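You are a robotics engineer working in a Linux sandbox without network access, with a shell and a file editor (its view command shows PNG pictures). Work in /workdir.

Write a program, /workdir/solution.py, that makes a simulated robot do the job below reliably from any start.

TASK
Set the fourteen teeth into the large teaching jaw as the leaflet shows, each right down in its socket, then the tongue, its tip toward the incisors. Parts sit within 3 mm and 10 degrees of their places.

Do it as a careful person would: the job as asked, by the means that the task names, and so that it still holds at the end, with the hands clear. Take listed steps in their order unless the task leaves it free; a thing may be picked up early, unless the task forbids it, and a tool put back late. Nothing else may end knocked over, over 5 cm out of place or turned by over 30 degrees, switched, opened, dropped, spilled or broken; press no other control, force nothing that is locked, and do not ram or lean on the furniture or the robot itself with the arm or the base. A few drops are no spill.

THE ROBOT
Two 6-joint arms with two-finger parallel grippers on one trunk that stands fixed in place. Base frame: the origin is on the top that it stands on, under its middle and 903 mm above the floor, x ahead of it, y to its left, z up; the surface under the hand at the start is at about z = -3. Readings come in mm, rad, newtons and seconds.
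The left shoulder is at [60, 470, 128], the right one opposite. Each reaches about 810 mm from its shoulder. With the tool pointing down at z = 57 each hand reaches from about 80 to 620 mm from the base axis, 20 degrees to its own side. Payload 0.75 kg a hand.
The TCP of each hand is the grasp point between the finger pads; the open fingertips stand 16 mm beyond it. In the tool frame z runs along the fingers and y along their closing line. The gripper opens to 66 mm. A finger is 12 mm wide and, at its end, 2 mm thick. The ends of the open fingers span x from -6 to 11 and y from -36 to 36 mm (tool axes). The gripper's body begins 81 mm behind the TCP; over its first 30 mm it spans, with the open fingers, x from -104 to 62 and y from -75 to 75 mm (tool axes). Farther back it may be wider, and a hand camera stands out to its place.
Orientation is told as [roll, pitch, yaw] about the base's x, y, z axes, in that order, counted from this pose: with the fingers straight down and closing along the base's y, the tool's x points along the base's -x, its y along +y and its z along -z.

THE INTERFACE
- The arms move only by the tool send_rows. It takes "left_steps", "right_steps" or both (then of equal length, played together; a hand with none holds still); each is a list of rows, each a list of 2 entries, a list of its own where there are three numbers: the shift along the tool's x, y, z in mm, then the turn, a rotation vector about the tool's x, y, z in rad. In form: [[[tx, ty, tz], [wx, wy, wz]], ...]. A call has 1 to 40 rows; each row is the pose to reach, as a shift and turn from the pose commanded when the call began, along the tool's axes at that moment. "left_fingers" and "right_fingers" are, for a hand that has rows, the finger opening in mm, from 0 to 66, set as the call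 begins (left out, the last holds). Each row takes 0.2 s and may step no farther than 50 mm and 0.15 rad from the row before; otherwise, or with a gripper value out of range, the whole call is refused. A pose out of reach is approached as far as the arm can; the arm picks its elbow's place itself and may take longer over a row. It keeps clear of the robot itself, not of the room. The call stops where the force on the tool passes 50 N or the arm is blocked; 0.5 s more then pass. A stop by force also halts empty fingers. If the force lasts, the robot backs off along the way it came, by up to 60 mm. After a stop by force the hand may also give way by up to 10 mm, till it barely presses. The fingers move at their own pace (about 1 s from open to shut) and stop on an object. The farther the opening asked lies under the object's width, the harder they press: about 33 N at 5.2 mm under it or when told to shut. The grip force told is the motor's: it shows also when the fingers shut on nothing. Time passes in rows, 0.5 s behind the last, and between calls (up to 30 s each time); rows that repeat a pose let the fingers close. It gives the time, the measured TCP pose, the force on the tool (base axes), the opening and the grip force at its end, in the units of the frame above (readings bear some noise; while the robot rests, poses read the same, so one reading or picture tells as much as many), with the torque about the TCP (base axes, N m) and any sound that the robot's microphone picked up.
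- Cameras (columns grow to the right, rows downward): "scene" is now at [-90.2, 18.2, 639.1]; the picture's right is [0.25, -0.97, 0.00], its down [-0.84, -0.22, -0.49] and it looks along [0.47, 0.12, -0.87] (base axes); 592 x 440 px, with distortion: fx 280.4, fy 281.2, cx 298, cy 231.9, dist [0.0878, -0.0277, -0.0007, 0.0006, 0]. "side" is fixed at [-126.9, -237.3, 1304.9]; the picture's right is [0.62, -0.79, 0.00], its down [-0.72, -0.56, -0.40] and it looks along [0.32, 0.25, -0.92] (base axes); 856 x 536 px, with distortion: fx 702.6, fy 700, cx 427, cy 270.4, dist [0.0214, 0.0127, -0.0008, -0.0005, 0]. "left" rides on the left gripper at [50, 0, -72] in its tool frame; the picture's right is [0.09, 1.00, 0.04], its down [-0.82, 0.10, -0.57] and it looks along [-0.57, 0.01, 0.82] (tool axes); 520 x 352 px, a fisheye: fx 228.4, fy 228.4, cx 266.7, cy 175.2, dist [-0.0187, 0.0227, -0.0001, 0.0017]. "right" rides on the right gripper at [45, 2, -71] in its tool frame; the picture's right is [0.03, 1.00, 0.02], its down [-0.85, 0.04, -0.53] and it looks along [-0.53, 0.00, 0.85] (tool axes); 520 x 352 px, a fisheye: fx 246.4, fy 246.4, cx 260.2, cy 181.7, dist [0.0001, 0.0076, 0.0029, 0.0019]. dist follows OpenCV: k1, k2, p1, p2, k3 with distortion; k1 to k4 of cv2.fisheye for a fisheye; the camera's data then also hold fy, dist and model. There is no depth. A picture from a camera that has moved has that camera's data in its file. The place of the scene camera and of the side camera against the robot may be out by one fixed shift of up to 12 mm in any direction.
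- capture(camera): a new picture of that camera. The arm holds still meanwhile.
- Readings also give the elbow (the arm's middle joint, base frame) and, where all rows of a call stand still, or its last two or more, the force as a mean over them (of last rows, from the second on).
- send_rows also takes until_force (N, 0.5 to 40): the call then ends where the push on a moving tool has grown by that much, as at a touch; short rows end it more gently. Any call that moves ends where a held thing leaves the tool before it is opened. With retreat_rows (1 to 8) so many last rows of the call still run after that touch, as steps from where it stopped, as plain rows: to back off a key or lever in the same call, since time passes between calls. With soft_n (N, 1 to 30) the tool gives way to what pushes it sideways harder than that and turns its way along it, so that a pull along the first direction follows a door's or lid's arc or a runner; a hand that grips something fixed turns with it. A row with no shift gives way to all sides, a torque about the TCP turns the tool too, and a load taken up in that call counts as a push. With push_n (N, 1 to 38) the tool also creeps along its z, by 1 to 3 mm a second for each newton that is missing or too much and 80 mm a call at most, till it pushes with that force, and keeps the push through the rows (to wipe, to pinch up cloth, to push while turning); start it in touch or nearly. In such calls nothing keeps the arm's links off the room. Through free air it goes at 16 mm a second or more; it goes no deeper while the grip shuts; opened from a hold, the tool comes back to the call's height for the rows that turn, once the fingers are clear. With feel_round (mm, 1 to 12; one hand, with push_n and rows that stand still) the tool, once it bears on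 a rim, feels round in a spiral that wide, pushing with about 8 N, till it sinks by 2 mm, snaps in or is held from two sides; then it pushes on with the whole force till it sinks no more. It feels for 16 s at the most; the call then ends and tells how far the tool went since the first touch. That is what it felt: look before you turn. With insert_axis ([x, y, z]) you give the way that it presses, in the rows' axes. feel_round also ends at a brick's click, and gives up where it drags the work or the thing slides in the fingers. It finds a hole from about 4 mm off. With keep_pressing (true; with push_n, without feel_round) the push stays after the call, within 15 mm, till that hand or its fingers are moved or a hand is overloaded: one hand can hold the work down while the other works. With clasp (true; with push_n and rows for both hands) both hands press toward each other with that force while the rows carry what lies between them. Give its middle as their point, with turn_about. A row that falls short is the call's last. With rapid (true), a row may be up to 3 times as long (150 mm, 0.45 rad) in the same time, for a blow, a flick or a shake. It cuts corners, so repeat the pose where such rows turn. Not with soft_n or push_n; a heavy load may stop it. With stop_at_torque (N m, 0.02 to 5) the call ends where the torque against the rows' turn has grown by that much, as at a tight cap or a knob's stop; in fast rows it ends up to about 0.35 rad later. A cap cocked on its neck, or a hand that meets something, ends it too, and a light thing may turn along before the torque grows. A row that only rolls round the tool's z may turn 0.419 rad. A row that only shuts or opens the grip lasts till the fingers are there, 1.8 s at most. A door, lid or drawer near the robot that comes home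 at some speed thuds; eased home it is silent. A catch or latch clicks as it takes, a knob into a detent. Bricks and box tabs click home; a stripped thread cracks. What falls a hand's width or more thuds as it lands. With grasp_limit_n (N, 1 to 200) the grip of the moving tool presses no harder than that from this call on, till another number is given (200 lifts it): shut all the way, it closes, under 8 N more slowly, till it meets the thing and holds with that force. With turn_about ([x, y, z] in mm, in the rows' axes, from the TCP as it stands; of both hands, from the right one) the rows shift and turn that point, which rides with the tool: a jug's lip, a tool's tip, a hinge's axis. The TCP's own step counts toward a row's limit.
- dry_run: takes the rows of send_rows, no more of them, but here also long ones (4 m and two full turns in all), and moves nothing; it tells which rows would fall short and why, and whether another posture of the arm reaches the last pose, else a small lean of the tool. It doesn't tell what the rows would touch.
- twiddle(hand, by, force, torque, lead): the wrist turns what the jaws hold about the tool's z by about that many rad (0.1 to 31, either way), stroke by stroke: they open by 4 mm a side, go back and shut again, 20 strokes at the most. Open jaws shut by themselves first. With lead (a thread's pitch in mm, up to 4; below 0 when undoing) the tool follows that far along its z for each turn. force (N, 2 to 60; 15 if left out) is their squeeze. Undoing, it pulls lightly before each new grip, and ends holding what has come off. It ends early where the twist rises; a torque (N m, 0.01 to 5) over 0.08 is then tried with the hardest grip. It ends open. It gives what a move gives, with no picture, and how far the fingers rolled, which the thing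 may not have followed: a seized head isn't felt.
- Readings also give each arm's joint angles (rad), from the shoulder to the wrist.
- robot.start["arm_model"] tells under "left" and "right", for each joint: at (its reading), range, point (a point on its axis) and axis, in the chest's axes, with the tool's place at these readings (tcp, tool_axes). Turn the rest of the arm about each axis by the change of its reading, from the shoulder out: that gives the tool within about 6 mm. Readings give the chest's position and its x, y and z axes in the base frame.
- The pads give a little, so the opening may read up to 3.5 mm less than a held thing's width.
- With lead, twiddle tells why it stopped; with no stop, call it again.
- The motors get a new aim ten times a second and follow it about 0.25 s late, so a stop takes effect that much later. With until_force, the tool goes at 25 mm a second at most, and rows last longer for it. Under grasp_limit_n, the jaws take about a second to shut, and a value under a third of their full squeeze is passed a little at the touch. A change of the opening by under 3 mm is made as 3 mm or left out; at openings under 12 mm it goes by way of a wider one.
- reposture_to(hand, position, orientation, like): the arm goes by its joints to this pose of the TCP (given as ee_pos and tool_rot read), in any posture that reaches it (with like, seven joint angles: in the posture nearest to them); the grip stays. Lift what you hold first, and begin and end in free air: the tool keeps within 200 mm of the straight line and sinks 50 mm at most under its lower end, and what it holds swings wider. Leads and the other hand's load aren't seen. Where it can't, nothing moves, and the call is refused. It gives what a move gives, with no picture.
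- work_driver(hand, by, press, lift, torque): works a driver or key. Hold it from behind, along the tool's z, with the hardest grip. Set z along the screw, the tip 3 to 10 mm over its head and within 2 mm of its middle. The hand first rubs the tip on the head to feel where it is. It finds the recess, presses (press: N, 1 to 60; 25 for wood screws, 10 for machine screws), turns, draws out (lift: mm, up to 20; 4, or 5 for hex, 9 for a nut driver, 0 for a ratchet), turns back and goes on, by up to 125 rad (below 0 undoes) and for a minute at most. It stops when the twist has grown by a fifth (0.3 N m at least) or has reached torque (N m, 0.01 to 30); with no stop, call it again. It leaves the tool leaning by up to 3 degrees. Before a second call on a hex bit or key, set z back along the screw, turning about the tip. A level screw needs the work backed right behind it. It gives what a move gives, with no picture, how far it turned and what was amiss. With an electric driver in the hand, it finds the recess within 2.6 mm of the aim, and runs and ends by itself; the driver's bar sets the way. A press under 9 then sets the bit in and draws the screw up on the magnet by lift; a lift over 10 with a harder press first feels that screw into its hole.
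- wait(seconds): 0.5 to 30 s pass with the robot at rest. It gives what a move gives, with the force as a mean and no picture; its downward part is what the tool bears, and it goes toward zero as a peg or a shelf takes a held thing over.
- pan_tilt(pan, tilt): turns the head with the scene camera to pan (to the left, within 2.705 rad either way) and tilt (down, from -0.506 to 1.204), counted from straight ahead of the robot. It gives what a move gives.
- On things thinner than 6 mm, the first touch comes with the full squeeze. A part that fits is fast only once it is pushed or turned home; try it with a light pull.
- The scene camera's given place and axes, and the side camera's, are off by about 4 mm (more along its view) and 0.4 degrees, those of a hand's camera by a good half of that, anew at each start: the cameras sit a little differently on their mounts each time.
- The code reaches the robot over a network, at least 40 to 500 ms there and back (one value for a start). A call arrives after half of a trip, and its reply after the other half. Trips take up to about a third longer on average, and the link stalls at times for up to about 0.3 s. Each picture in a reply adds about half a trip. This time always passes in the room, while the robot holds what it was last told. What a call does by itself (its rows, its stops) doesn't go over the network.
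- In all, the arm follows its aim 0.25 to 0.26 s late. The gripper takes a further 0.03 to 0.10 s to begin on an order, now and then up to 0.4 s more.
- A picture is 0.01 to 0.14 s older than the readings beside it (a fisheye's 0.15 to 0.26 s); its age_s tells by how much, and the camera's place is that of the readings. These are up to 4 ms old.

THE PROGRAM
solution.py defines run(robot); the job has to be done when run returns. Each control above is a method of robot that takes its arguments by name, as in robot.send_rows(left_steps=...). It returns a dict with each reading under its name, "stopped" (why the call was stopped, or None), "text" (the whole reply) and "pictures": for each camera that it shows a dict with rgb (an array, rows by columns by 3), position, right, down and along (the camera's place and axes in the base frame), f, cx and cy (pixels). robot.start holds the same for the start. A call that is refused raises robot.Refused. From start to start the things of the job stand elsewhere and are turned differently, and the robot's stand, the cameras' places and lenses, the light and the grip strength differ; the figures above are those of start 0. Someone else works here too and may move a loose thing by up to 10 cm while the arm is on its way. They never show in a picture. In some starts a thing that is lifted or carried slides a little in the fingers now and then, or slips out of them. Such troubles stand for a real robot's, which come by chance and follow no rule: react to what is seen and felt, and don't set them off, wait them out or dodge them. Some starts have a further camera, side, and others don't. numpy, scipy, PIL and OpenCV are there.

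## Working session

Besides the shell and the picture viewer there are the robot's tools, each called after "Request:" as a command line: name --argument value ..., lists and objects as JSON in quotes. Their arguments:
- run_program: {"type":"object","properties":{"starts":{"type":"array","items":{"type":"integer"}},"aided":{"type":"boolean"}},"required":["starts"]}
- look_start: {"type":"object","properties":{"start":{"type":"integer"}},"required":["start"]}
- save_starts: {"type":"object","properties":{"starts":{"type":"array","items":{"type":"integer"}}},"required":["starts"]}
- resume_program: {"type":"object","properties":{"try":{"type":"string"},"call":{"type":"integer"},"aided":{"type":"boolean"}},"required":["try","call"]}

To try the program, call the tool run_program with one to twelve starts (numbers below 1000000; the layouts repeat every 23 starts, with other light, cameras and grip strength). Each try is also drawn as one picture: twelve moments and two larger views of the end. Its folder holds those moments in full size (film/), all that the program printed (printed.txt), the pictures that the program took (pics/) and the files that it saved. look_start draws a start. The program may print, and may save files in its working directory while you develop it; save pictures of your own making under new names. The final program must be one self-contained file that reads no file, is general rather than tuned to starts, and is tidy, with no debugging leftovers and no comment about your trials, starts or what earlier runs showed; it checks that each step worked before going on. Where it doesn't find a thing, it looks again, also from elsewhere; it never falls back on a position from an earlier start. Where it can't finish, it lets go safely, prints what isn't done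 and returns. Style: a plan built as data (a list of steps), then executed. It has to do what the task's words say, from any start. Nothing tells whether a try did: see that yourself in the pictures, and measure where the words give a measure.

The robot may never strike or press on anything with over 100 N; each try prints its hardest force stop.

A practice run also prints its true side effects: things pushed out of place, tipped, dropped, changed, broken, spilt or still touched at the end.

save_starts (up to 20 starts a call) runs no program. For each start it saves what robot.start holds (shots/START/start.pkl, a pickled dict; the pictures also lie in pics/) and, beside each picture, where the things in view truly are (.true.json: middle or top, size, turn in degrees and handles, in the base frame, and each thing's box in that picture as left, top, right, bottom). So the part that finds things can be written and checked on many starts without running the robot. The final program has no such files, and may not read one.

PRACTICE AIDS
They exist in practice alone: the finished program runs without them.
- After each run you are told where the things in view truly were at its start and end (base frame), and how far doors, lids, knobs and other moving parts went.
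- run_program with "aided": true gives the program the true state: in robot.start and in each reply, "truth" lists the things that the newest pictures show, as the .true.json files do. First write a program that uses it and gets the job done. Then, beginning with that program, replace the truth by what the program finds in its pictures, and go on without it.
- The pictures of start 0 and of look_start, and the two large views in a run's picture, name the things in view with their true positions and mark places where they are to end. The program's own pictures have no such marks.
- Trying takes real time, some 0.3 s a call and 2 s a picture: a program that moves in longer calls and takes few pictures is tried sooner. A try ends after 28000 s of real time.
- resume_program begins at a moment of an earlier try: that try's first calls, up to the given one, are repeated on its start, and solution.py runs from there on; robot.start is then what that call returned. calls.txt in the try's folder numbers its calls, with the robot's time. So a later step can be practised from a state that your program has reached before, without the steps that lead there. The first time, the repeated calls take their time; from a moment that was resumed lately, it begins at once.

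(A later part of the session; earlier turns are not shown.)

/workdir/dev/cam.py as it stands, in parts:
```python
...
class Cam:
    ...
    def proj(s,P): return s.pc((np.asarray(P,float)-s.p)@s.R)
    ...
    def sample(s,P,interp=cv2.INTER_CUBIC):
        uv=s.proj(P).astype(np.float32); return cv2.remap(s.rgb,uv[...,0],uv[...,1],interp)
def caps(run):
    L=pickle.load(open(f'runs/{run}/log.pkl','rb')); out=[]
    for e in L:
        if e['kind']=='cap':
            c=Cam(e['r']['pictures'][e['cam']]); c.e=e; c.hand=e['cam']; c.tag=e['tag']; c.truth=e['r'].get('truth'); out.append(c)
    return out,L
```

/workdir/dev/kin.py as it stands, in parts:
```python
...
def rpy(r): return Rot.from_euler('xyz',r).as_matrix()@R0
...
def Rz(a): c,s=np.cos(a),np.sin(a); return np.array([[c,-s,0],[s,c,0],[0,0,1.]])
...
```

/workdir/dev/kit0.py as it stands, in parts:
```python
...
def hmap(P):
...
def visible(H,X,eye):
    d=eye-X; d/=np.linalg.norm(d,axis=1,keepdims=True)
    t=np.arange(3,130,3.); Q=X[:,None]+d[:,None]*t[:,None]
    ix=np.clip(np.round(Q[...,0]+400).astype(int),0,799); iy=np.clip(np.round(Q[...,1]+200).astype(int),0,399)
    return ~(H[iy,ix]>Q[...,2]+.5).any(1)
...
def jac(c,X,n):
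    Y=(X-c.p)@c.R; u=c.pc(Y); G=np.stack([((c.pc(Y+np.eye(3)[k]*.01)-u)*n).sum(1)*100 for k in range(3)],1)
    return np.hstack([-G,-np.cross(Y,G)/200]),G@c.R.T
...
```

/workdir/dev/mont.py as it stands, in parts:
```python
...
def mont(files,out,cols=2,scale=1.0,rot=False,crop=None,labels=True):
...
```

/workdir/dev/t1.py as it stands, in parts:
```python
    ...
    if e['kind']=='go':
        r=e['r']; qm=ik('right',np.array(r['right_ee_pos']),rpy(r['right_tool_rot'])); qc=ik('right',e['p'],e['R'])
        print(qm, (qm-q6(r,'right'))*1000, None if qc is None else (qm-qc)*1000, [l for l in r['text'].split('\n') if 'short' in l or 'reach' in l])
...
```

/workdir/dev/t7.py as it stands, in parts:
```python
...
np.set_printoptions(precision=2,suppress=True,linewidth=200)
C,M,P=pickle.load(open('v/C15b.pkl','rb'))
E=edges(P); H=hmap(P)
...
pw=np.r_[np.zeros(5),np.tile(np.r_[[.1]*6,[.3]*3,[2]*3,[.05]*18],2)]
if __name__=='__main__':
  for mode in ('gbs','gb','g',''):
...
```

View /workdir/v/a.png

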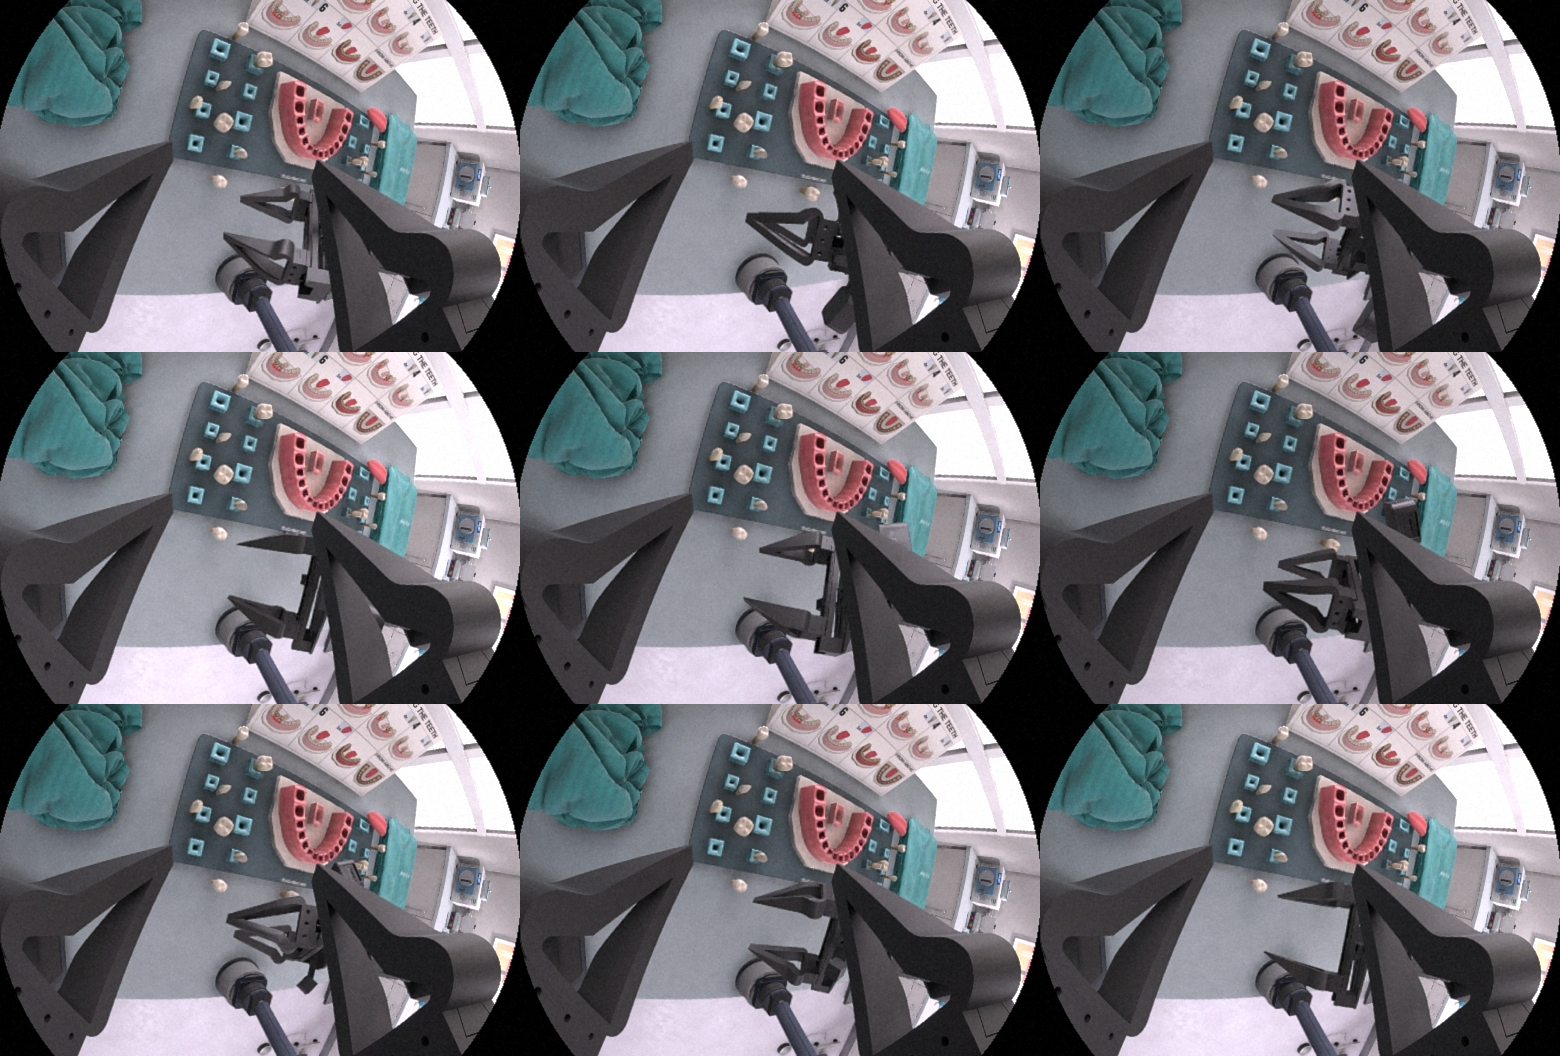

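View /workdir/v/b.png

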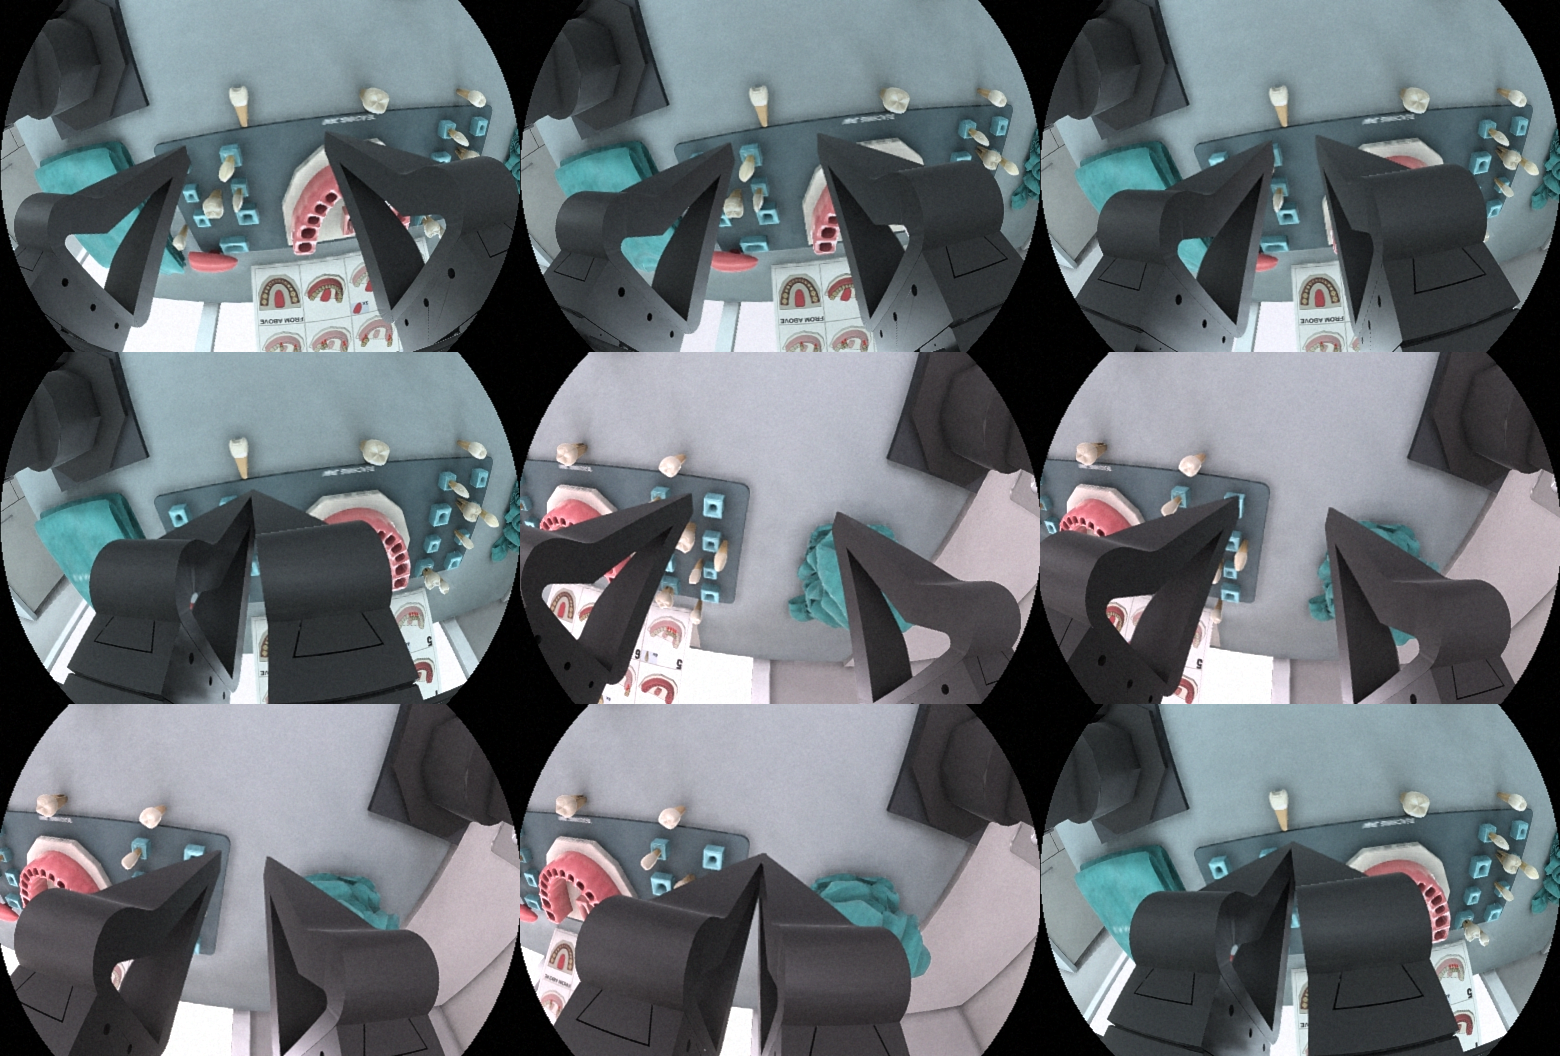

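```bash
cd /workdir; cat > dev/t8.py <<'E'
import sys; sys.path.insert(0,'dev')
from cam import *; from mont import mont; from kin import *
C,L=caps('008_start15')
ims=[]
for k in (17,18,19,22,23,27,28,31,32):
    c=C[k]; r=c.e['last']; p=np.array(r['right_ee_pos']); R=rpy(r['right_tool_rot'])
    # virtual plane through the TCP facing the camera, containing tool z
    z=R[:,2]; v=c.p-p; v-=z*(v@z); v/=np.linalg.norm(v); u=np.cross(z,v)
    a,b=np.meshgrid(np.arange(30,-100,-.25),np.arange(-65,65,.25))
    im=c.sample(p+a[...,None]*z+b[...,None]*u)[...,::-1].copy()
    im=(255*(im/255.)**.6).astype(np.uint8)
    for t in range(0,520,40):
        cv2.line(im,(t,0),(t,519),(0,200,200),1); cv2.line(im,(0,t+20),(519,t+20),(0,200,200),1)
    cv2.putText(im,str((R.T@u).round(2)),(3,14),0,.5,(0,0,255),1)
    ims.append(im)
mont(ims,'v/a.png',3,1.0)
E
python3 dev/t8.py
```

```text
(no output)
```

View /workdir/v/a.png

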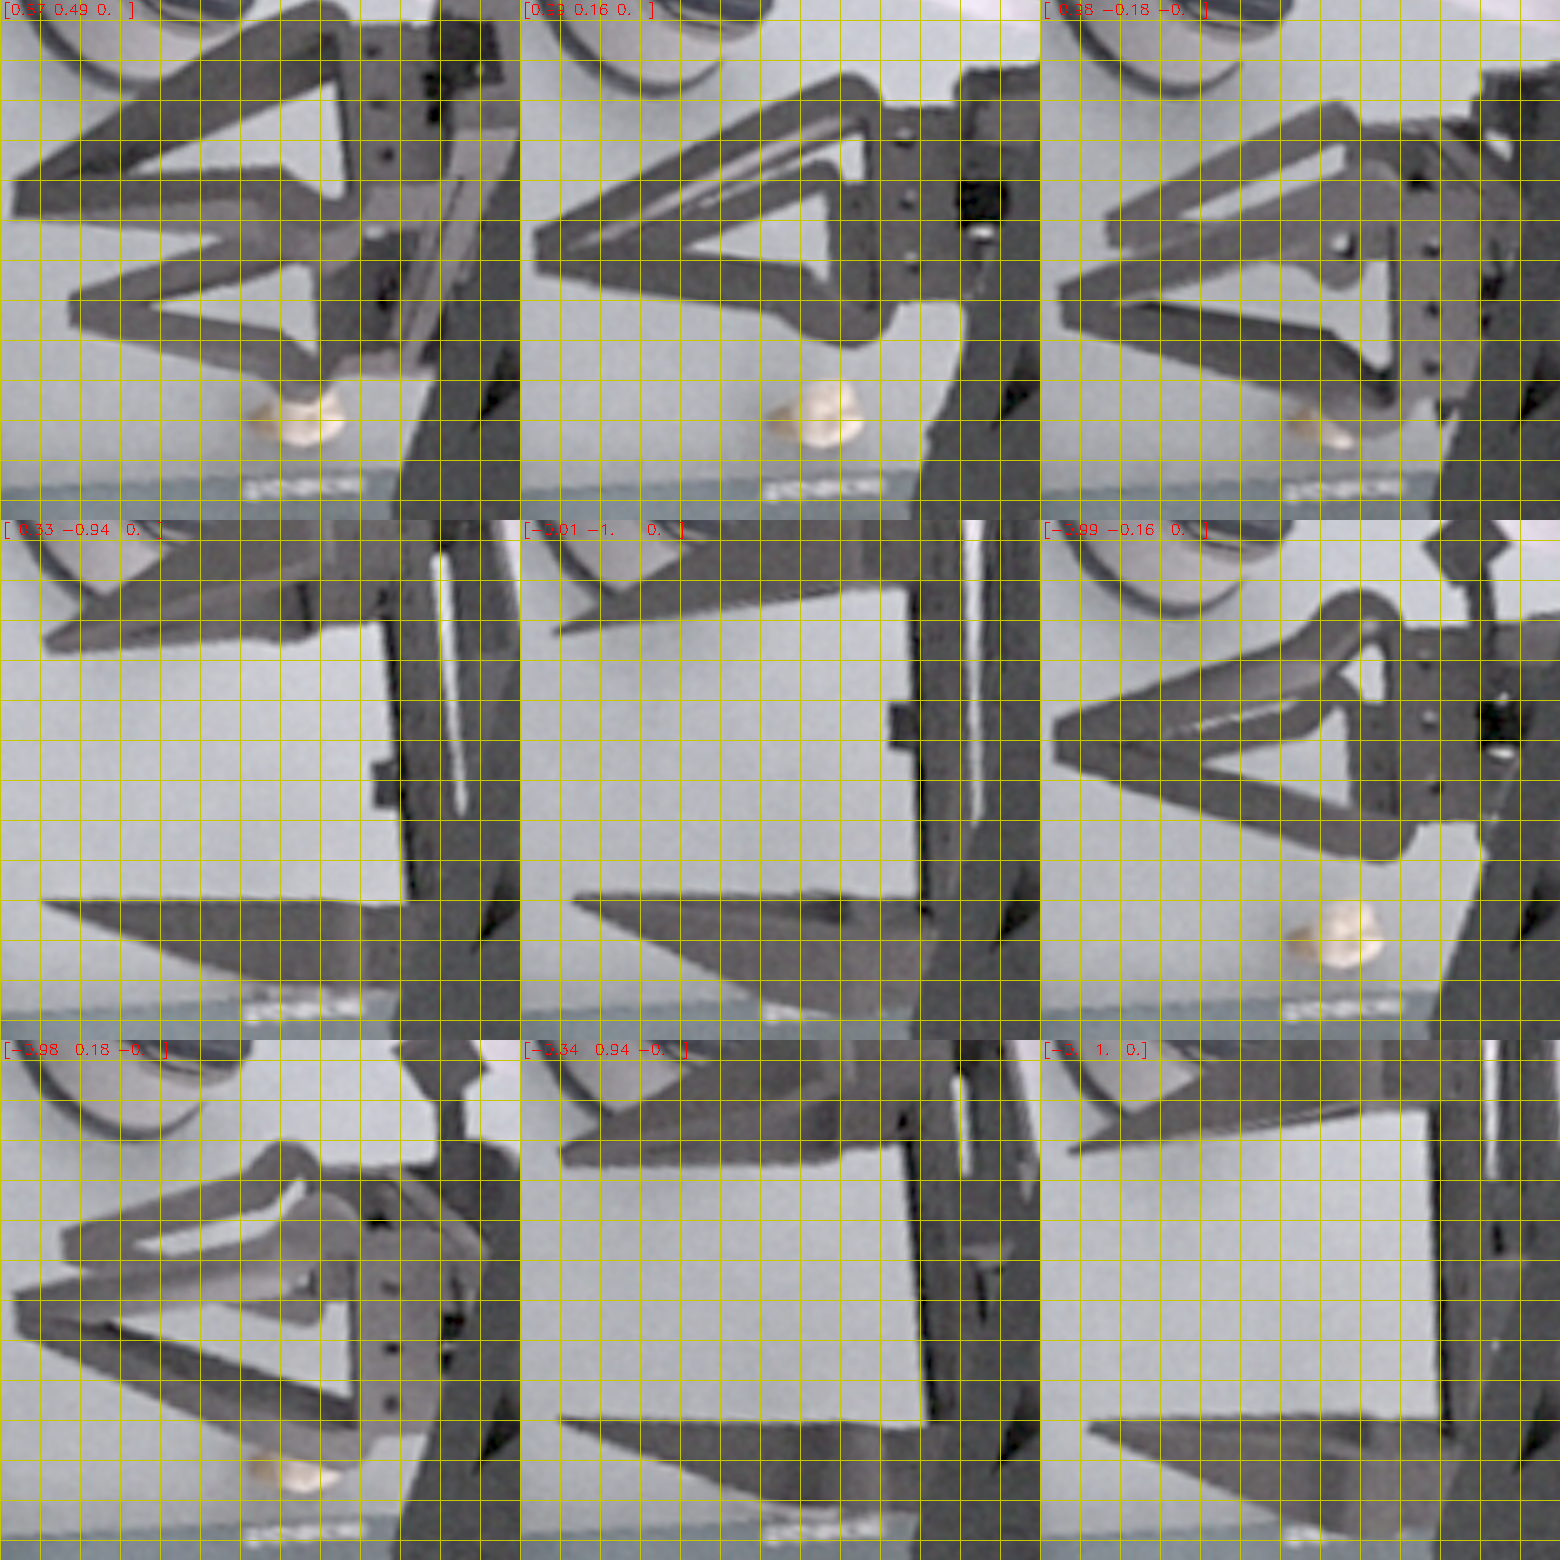

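```bash
cd /workdir; df -h . | tail -1; du -sh runs/*; cat > dev/t9.py <<'E'
import sys; sys.path.insert(0,'dev')
from cam import *; from mont import mont; from kin import *
C,M,P=pickle.load(open('v/C15b.pkl','rb'))
O=np.array([363.8,-97.7,-0.7]); Rk=Rz(np.radians(-91.22)); S=.9707
def tokit(p): return (np.array(p,float)-O)@Rk/S
sets=dict(molar=((209,-72,17),69,range(18,30)),canine=((263,-262,35),131,range(30,41)),inc=((299,-363,27),178,range(41,52)),pre=((398,-394,20),-82,range(52,64)),
 inc2=((316,-263,30),171,range(83,94)),pre2=((216,97,20),148,range(106,117)),inc3=((271,68,31),40,range(117,128)),molar2=((316,111,25),157,range(128,139)),canine2=((337,164,32),-177,range(139,150)),tongue=((470,-357,21),78,range(64,72)))
if __name__=='__main__':
  ims=[]
  for n in sys.argv[1:]:
    p,yaw,ks=sets[n]; p=tokit(p); Rt=Rz(np.radians(yaw+91.22))
    for k in list(ks)[:12]:
        c=C[k]; v=c.p-p; d=np.linalg.norm(v); v/=d; u=np.cross([0,0,1],v); u/=np.linalg.norm(u); w=np.cross(v,u)
        a,b=np.meshgrid(np.arange(-26,26,.2),np.arange(38,-38,-.2))
        im=c.sample(p+a[...,None]*u+b[...,None]*w)[...,::-1].copy()
        vv=Rt.T@v
        cv2.putText(im,'az%d el%d d%d'%(np.degrees(np.arctan2(vv[1],vv[0])),np.degrees(np.arcsin(vv[2])),d),(3,14),0,.5,(0,0,255),1)
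        ims.append(im)
    while len(ims)%6: ims.append(im*0)
  mont(ims,'v/a.png',6,1.0)
E
python3 dev/t9.py molar pre
```

```text
/dev/vda        252G  1.9G   80G   3% /
1.5M	runs/003_start2
20M	runs/004_start15
9.1M	runs/005_start15
132M	runs/006_start15
47M	runs/008_start15
```

View /workdir/v/a.png

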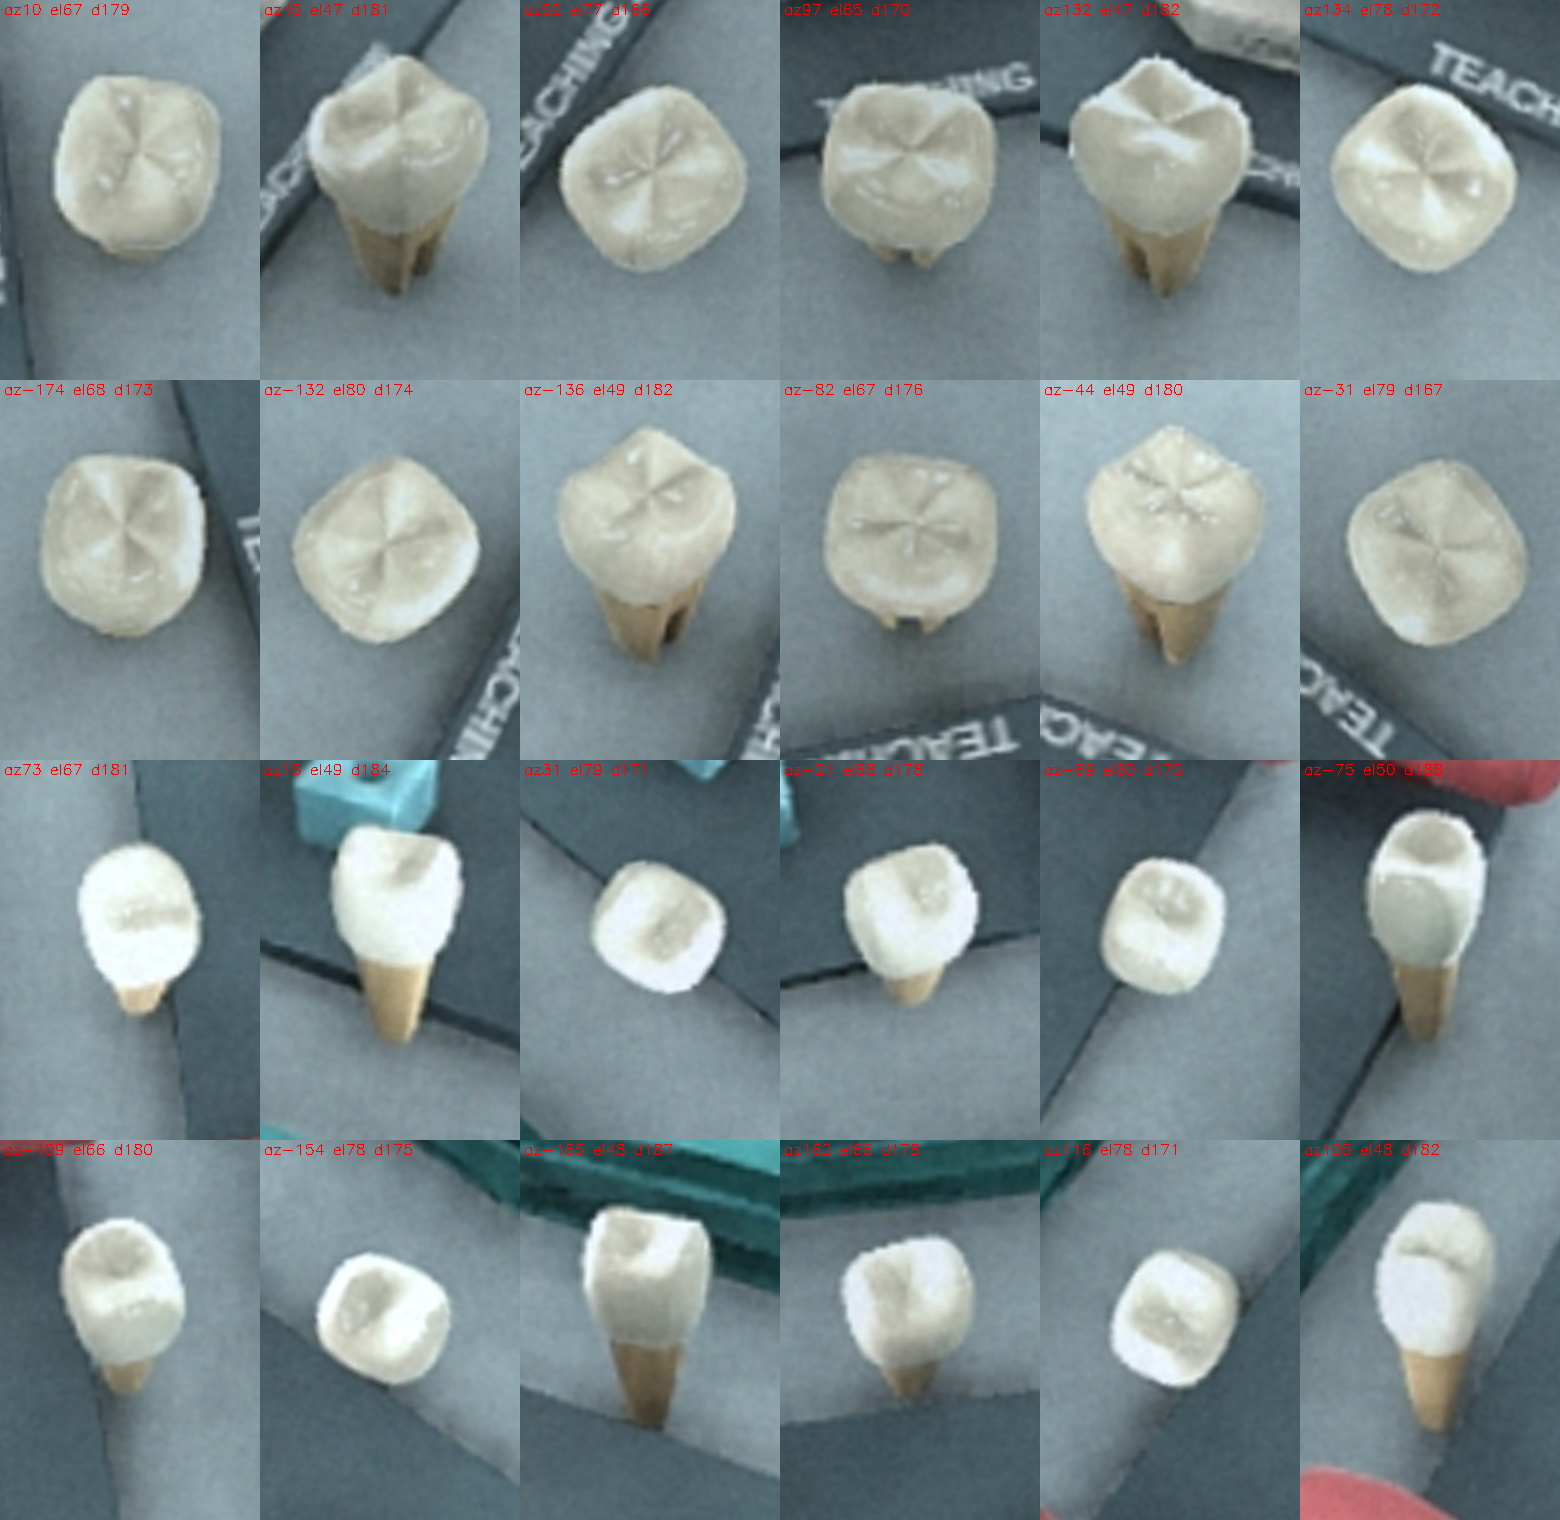

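```bash
cd /workdir; python3 dev/t9.py inc canine; cp v/a.png v/b.png; python3 - <<'E'
import sys; sys.path.insert(0,'dev')
from t9 import *
ims=[]
p,yaw,ks=sets['tongue']; p=tokit(p); Rt=Rz(np.radians(yaw+91.22))
for k in ks:
    c=C[k]; v=c.p-p; d=np.linalg.norm(v); v/=d; u=np.cross([0,0,1],v); u/=np.linalg.norm(u); w=np.cross(v,u)
    a,b=np.meshgrid(np.arange(-60,60,.33),np.arange(55,-55,-.33))
    im=c.sample(p+a[...,None]*u+b[...,None]*w)[...,::-1].copy()
    vv=Rt.T@v
    cv2.putText(im,'az%d el%d d%d'%(np.degrees(np.arctan2(vv[1],vv[0])),np.degrees(np.arcsin(vv[2])),d),(3,14),0,.5,(0,0,255),1)
    ims.append(im)
mont(ims,'v/a.png',4,1.0)
E
```

```text
(no output)
```

View /workdir/v/b.png

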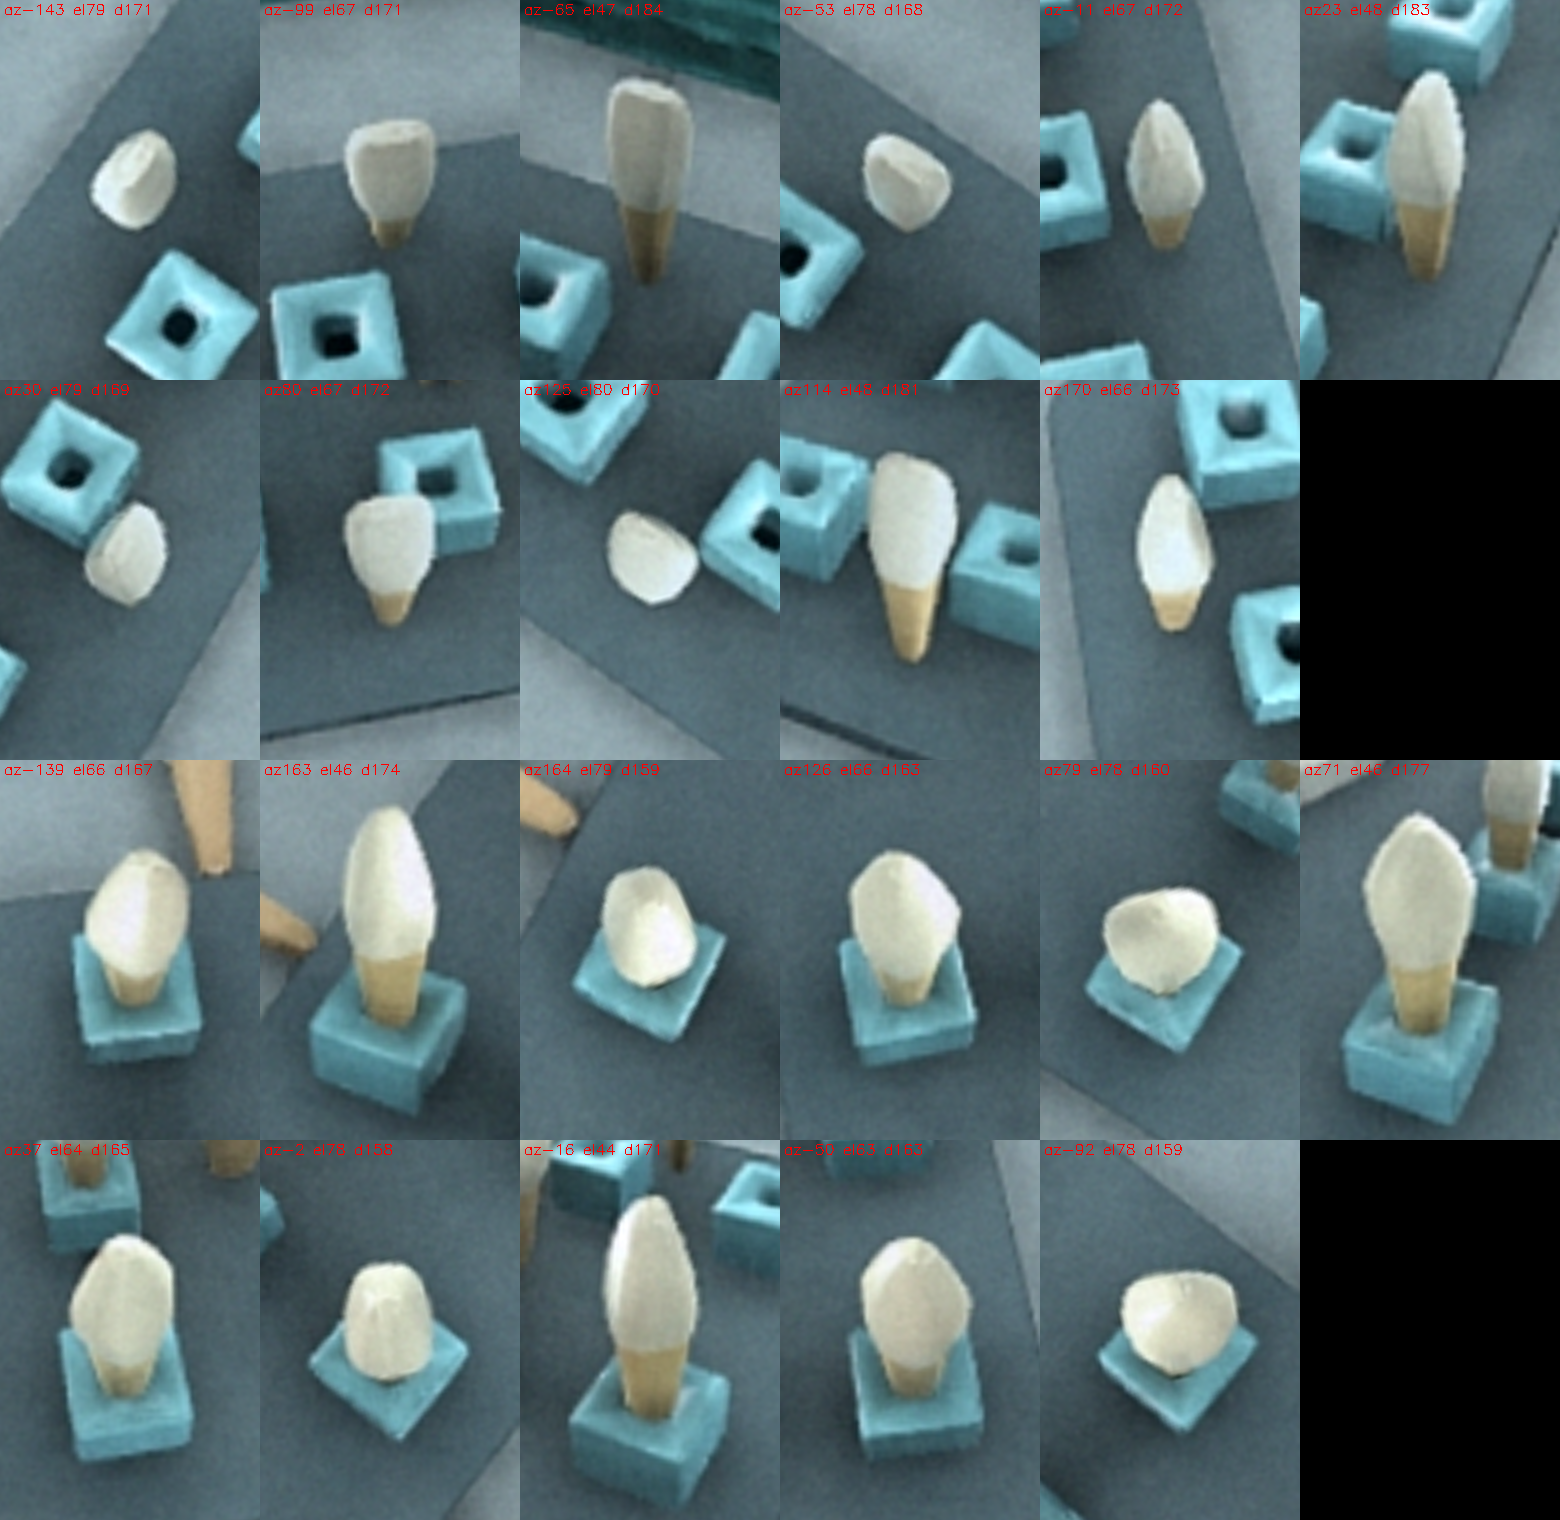

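View /workdir/v/a.png

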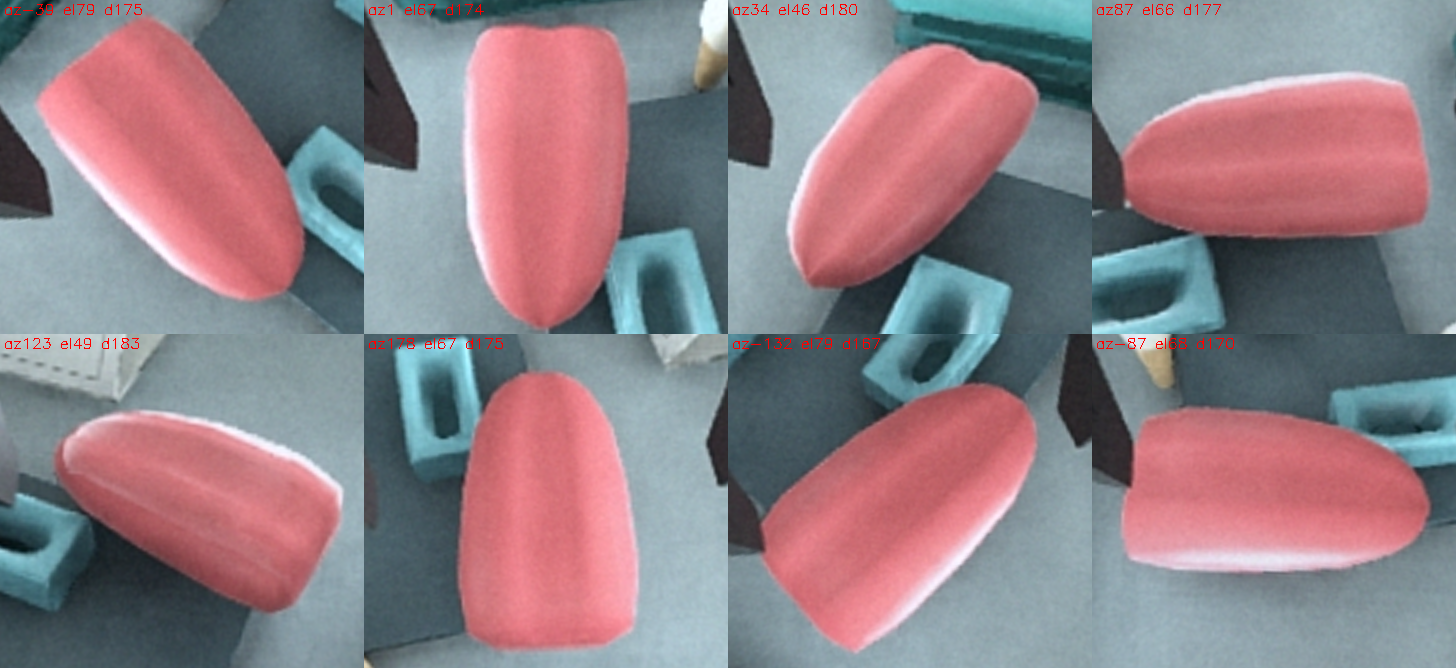

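```bash
cd /workdir; cat > dev/t10.py <<'E'
import sys; sys.path.insert(0,'dev')
from t9 import *
import kit0
np.set_printoptions(precision=2,suppress=True,linewidth=200)
H=kit0.hmap(P)
TH=np.arange(48)*np.pi/24
def ring(z,a,b,e,cx=0,cy=0,amp=0,k=0):
    c,s=np.cos(TH),np.sin(TH); r=(abs(c)**e+abs(s)**e)**(-1/e)
    return np.stack([cx+a*r*c,cy+b*r*s,z-amp*(.5+.5*np.cos(k*TH))],1)
SH=dict(
 inc=dict(z=[28,32,36,41,47,53,57],a=[5.8,7,7.8,8.2,8.2,7.8,7],b=[5.8,6.7,7,6,4.2,2.4,1.],root=[2.5,2.5,5.5,5.5],k=0,amp=0),
 canine=dict(z=[34,38,43,49,55,61,65,68],a=[7,8.3,9.5,10,9.3,6.5,3.8,1.],b=[7,8,8.5,7.8,6.4,4.2,2.6,1.],root=[3,3,6.7,6.7],k=0,amp=0),
 pre=dict(z=[31,35,39,44,49,54,58],a=[7.2,8.7,9.8,10.5,10.2,9,7],b=[8,9.7,11,11.5,11.2,10,8],root=[3,3.3,7,7.6],k=2,amp=4),
 molar=dict(z=[27,31,35,39,44,49,52.5],a=[11.8,14,15.5,16,15.7,14.2,12],b=[10.5,12.7,14.3,15,14.7,13.3,11],root=[6,4,11,10],k=4,amp=3))
name=sys.argv[1]; asym=len(sys.argv)>2
sh=SH[name]; n=len(sh['z'])
x0=np.r_[sh['z'],sh['a'],sh['b'],np.zeros(n),np.zeros(n),sh['root'],2.7,2.7,sh['amp']]
pri=np.r_[.5,[3]*(n-2),.5,[.2]*(2*n),[.5 if asym else 1e3]*(2*n),[.2]*4,1,3,.5]
def parts(x):
    z,a,b,cx,cy=x[:5*n].reshape(5,n); r=x[5*n:]
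    crown=np.vstack([ring(z[i],a[i],b[i],r[4],cx[i],cy[i],r[6]*(1 if i==n-1 else .5 if i==n-2 else 0),sh['k']) for i in range(n)])
    root=np.vstack([ring(0,r[0],r[1],r[5]),ring(z[0],r[2],r[3],r[5])])
    return [crown,root]
def outline(c,V,R,p,step=1.5):
    out=[]; polys=[]; off=0
    for v in V:
        uv=c.proj(v@R.T+p); idx=cv2.convexHull(uv.astype(np.float32),returnPoints=False)[:,0]; idx=np.r_[idx,idx[0]]
        d=np.diff(uv[idx],axis=0); l=np.hypot(*d.T); s=np.r_[0,np.cumsum(l)]; t=np.arange(0,s[-1],step); k=np.searchsorted(s,t,'right')-1; f=(t-s[k])/l[k]
        u=uv[idx[k]]+d[k]*f[:,None]; tt=np.roll(u,-1,0)-np.roll(u,1,0); nn=np.stack([tt[:,1],-tt[:,0]],1); nn/=np.linalg.norm(nn,axis=1,keepdims=True)
        ok=np.ones(len(u),bool)
        for po in polys: ok&=np.array([cv2.pointPolygonTest(po,tuple(map(float,q)),True)<-1.5 for q in u])
        polys.append(uv[idx].astype(np.float32)); out.append((idx[k][ok]+off,idx[k+1][ok]+off,f[ok],u[ok],nn[ok])); off+=len(v)
    return [np.concatenate(a) for a in zip(*out)]
def search(img,uv,n,reach):
    st=0.5; s=np.arange(-reach-1,reach+1.01,st); t=np.stack([-n[:,1],n[:,0]],1); prof=0
    for k in(-.7,0,.7):
        Q=((uv+t*k)[:,None]+n[:,None]*s[:,None]).astype(np.float32)
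        prof=prof+cv2.remap(img,Q[...,0],Q[...,1],cv2.INTER_LINEAR,borderMode=cv2.BORDER_REPLICATE)/3
    g=prof[:,:-2]-prof[:,2:]; g=(g[:,:-2]+2*g[:,1:-1]+g[:,2:])/4; s=s[2:-2]
    g=np.linalg.norm(g,axis=-1)*np.sign(g@[1,0,-.4])
    k=np.argmax(np.where((g[:,1:-1]>=g[:,:-2])&(g[:,1:-1]>=g[:,2:]),g[:,1:-1],0)*np.exp(-.5*(s[1:-1]/reach)**2),1)+1; r=np.arange(len(k))
    a,b,c=g[r,k-1],g[r,k],g[r,k+1]
    d=s[k]+st*np.clip((a-c)/(2*(a-2*b+c)-1e-9),-1,1)
    return d,np.where((b>=a)&(b>=c),b,0)
inst=[k for k in sets if k.rstrip('23')==name]; hgt=sh['z'][-1]
poses=[]; views=[]; fz=dict(molar=-8,molar2=0,canine=3,canine2=0,inc=0,inc2=3,inc3=3,pre=-8,pre2=-8)
for k in inst:
    p,yaw,ks=sets[k]; p=tokit(p); p[2]=fz[k]; poses.append(np.r_[p,0,0,np.radians(yaw+91.22)*20]); views.append([C[j] for j in ks])
    for j in ks: C[j].img=cv2.GaussianBlur(C[j].rgb.astype(np.float32),(0,0),.5)
poses=np.array(poses); x=x0.copy(); m=len(x); z0=poses[:,2].copy()
def rot(y): return Rot.from_rotvec([y[3]/20,y[4]/20,0]).as_matrix()@Rz(y[5]/20)
for it,reach in enumerate([5,5,4,4,3,3,2,2,2,1.5,1.5,1.5,1.5,1.5]):
    V=parts(x); VV=np.vstack(V); D=np.stack([(np.vstack(parts(x+np.eye(m)[k]*1e-3))-VV)*1e3 for k in range(m)],-1)
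    Js=[];ds=[];ws=[]
    for j,(y,cs) in enumerate(zip(poses,views)):
        R=rot(y)
        for c in cs:
            i0,i1,f,u,nn=outline(c,V,R,y[:3]); X=(VV[i0]*(1-f[:,None])+VV[i1]*f[:,None])@R.T
            ok=kit0.visible(H,X+y[:3]+[0,0,1],c.p)&M[c.hand][np.clip(u[:,1].astype(int),0,351),np.clip(u[:,0].astype(int),0,519)]
            d,g=search(c.img,u,nn,reach); _,G=kit0.jac(c,X+y[:3],nn)
            J=np.zeros((len(d),m+6*len(poses))); J[:,:m]=np.einsum('nk,nkp->np',G@R,D[i0]*(1-f[:,None,None])+D[i1]*f[:,None,None]); J[:,m+6*j:m+6*j+6]=np.c_[G,np.cross(X,G)/20]
            Js.append(J[ok]); ds.append(d[ok]); ws.append(np.clip((g-4)/12,0,1)[ok])
    J=np.vstack(Js); d=np.concatenate(ds); w0=np.concatenate(ws); dx=np.zeros(J.shape[1])
    pw=np.r_[pri*(1e4 if it<2 else 1),np.tile([0,0,30,100,100,0],len(poses))]; pe=np.r_[x0-x,np.ravel([[0,0,z-y[2],-y[3],-y[4],0] for y,z in zip(poses,z0)])]
    for sub in range(4):
        w=w0/(1+((d-J@dx)/(reach*.3))**2); dx=np.linalg.solve(J.T@(J*w[:,None])+np.diag(pw+1),J.T@(w*d)+pw*pe)
    x+=dx[:m]; poses+=dx[m:].reshape(-1,6); r=d-J@dx
print(name,np.median(abs(r)),np.mean(abs(r)<.5),np.sqrt((w*r*r).sum()/w.sum()))
print(x[:5*n].reshape(5,n)[:5 if asym else 3]); print(x[5*n:])
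for k,y in zip(inst,poses): print(k,y[:5],Rk@(y[:3]+[0,0,hgt/2])*S+O,np.degrees(y[5]/20)-91.22,sets[k][:2])
ims=[]
for y,cs in zip(poses,views):
    for c in cs[:9]:
        i0,i1,f,u,nn=outline(c,parts(x),rot(y),y[:3],3); o=np.round(u.mean(0)).astype(int)-[35,45]
        im=cv2.resize(c.rgb[o[1]:o[1]+90,o[0]:o[0]+70,::-1],None,fx=4,fy=4,interpolation=cv2.INTER_CUBIC)
        for q in u: cv2.circle(im,tuple(np.round(((q-o+.5)*4-.5)*16).astype(int)),20,(0,0,255),-1,cv2.LINE_AA,4)
        ims.append(im)
mont(ims[:18],f'v/{name}.png',6,1)
E
for n in inc canine pre molar; do python3 dev/t10.py $n a; python3 dev/t10.py $n | head -5; done
```

```text
inc 0.2026344989963234 0.8300925925925926 0.25398508969947226
[[30.93 31.95 36.11 40.96 47.09 52.94 56.47]
 [ 6.12  6.19  7.47  8.07  8.23  7.54  6.16]
 [ 6.69  6.79  6.99  6.5   5.07  3.42  2.3 ]
 [-0.13  0.23 -0.07 -0.02 -0.03 -0.08 -0.05]
 [ 0.03 -0.12 -0.01 -0.04 -0.06 -0.09 -0.05]]
[2.47 3.29 6.16 6.52 2.84 2.93 0.7 ]
inc [273.73 -60.96  -0.2   -0.01   0.06] [ 298.98 -362.09   26.77] 178.34277269544108 ((299, -363, 27), 178)
inc2 [170.14 -45.5    3.07   0.01  -0.02] [ 316.12 -261.88   29.94] 170.84010365289285 ((316, -263, 30), 171)
inc3 [-170.48 -101.      3.21   -0.01    0.03] [269.31  69.83  30.08] 38.800896507368094 ((271, 68, 31), 40)
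inc 0.20436036372502972 0.8342592592592593 0.2546763138462398
[[31.04 32.01 36.09 40.97 47.09 52.93 56.48]
 [ 6.17  6.56  7.47  8.07  8.23  7.53  6.16]
 [ 6.75  6.56  7.    6.49  5.06  3.45  2.29]]
[2.42 3.33 6.2  6.52 2.85 2.92 0.71]
canine 0.22643888412997845 0.7992148065058889 0.26223115985420903
[[37.09 37.95 42.98 49.92 54.71 60.89 64.98 67.45]
 [ 7.77  7.27  9.37 10.21  9.24  6.27  3.38  0.8 ]
 [ 7.93  8.17  8.28  7.39  6.43  4.68  3.29  2.01]
 [ 0.09 -0.13 -0.1  -0.01 -0.05 -0.05  0.1  -0.42]
 [ 0.04 -0.12  0.02  0.02  0.01  0.01 -0.08 -0.17]]
[3.61 3.82 7.81 7.6  2.79 2.81 0.6 ]
canine [ 169.99 -101.1     3.12    0.     -0.03] [ 262.17 -260.59   35.34] 132.03017115034473 ((263, -262, 35), 131)
canine2 [-270.62  -36.3    -0.01   -0.02   -0.02] [334.16 165.68  32.3 ] -176.58701012885064 ((337, 164, 32), -177)
canine 0.22601839461126616 0.8073908174692049 0.2645820016818291
[[37.2  38.   43.03 49.97 54.74 60.91 65.07 67.46]
 [ 7.78  8.15  9.38 10.22  9.22  6.26  3.2   0.77]
 [ 8.05  7.68  8.29  7.37  6.43  4.67  3.2   1.42]]
[3.68 3.8  7.79 7.66 2.78 2.77 0.36]
pre 0.24270574531840558 0.7766649974962444 0.2801613477077193
[[32.38 34.93 39.31 44.15 49.28 53.95 57.61]
 [ 6.88  8.44  9.73 10.11 10.12  8.81  7.58]
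 [ 7.71  9.49 10.77 11.47 11.3  10.45  8.35]
 [ 0.54  0.26 -0.33 -0.25 -0.33 -0.19  0.36]
 [ 0.15 -0.15 -0.24 -0.31 -0.27 -0.15  0.44]]
[3.52 3.45 6.92 8.86 2.87 2.82 4.27]
pre [303.06  42.46  -7.91   0.     0.05] [ 398.75 -392.69   19.77] -81.27206349445233 ((398, -394, 20), -82)
pre2 [-198.24 -159.59   -7.97   -0.05    0.  ] [213.02  97.98  19.72] 148.8810439780539 ((216, 97, 20), 148)
pre 0.2972204215624492 0.7251870324189527 0.3096110397464775
[[31.63 34.93 38.94 44.17 49.39 53.86 57.41]
 [ 6.67  8.27  9.75 10.12 10.13  9.12  7.8 ]
 [ 7.09  9.44 10.75 11.45 11.28 10.5   8.94]]
[3.66 3.59 6.65 8.86 2.86 2.93 4.88]
molar 0.20469345448942822 0.8143194335169158 0.25380593376976057
[[27.55 31.06 34.97 39.56 44.77 48.38 51.35]
 [10.18 12.73 14.77 15.74 15.37 14.12 12.15]
 [10.06 12.26 13.99 14.71 14.49 13.05 10.36]
 [-0.4  -0.31 -0.15 -0.08 -0.07 -0.12 -0.13]
 [-0.47 -0.82 -1.31 -1.36 -1.38 -1.24 -1.25]]
[ 5.62  3.56 12.04 10.63  2.88  3.07  4.57]
molar [ -24.21 -162.58   -8.05   -0.04   -0.03] [206.52 -70.85  16.97] 68.53628178923933 ((209, -72, 17), 69)
molar2 [-214.66  -56.74    0.14   -0.03   -0.02] [313.17 111.79  24.92] 157.14171190531746 ((316, 111, 25), 157)
molar 0.21740152390917755 0.7879622344610543 0.2598735707941792
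[[27.41 31.09 34.82 39.52 44.76 48.44 51.36]
 [10.16 12.5  14.75 15.74 15.37 14.08 12.11]
 [ 9.37 12.12 13.96 14.7  14.5  13.02 10.36]]
[ 6.08  2.27 11.46 12.24  2.88  3.05  4.58]
```

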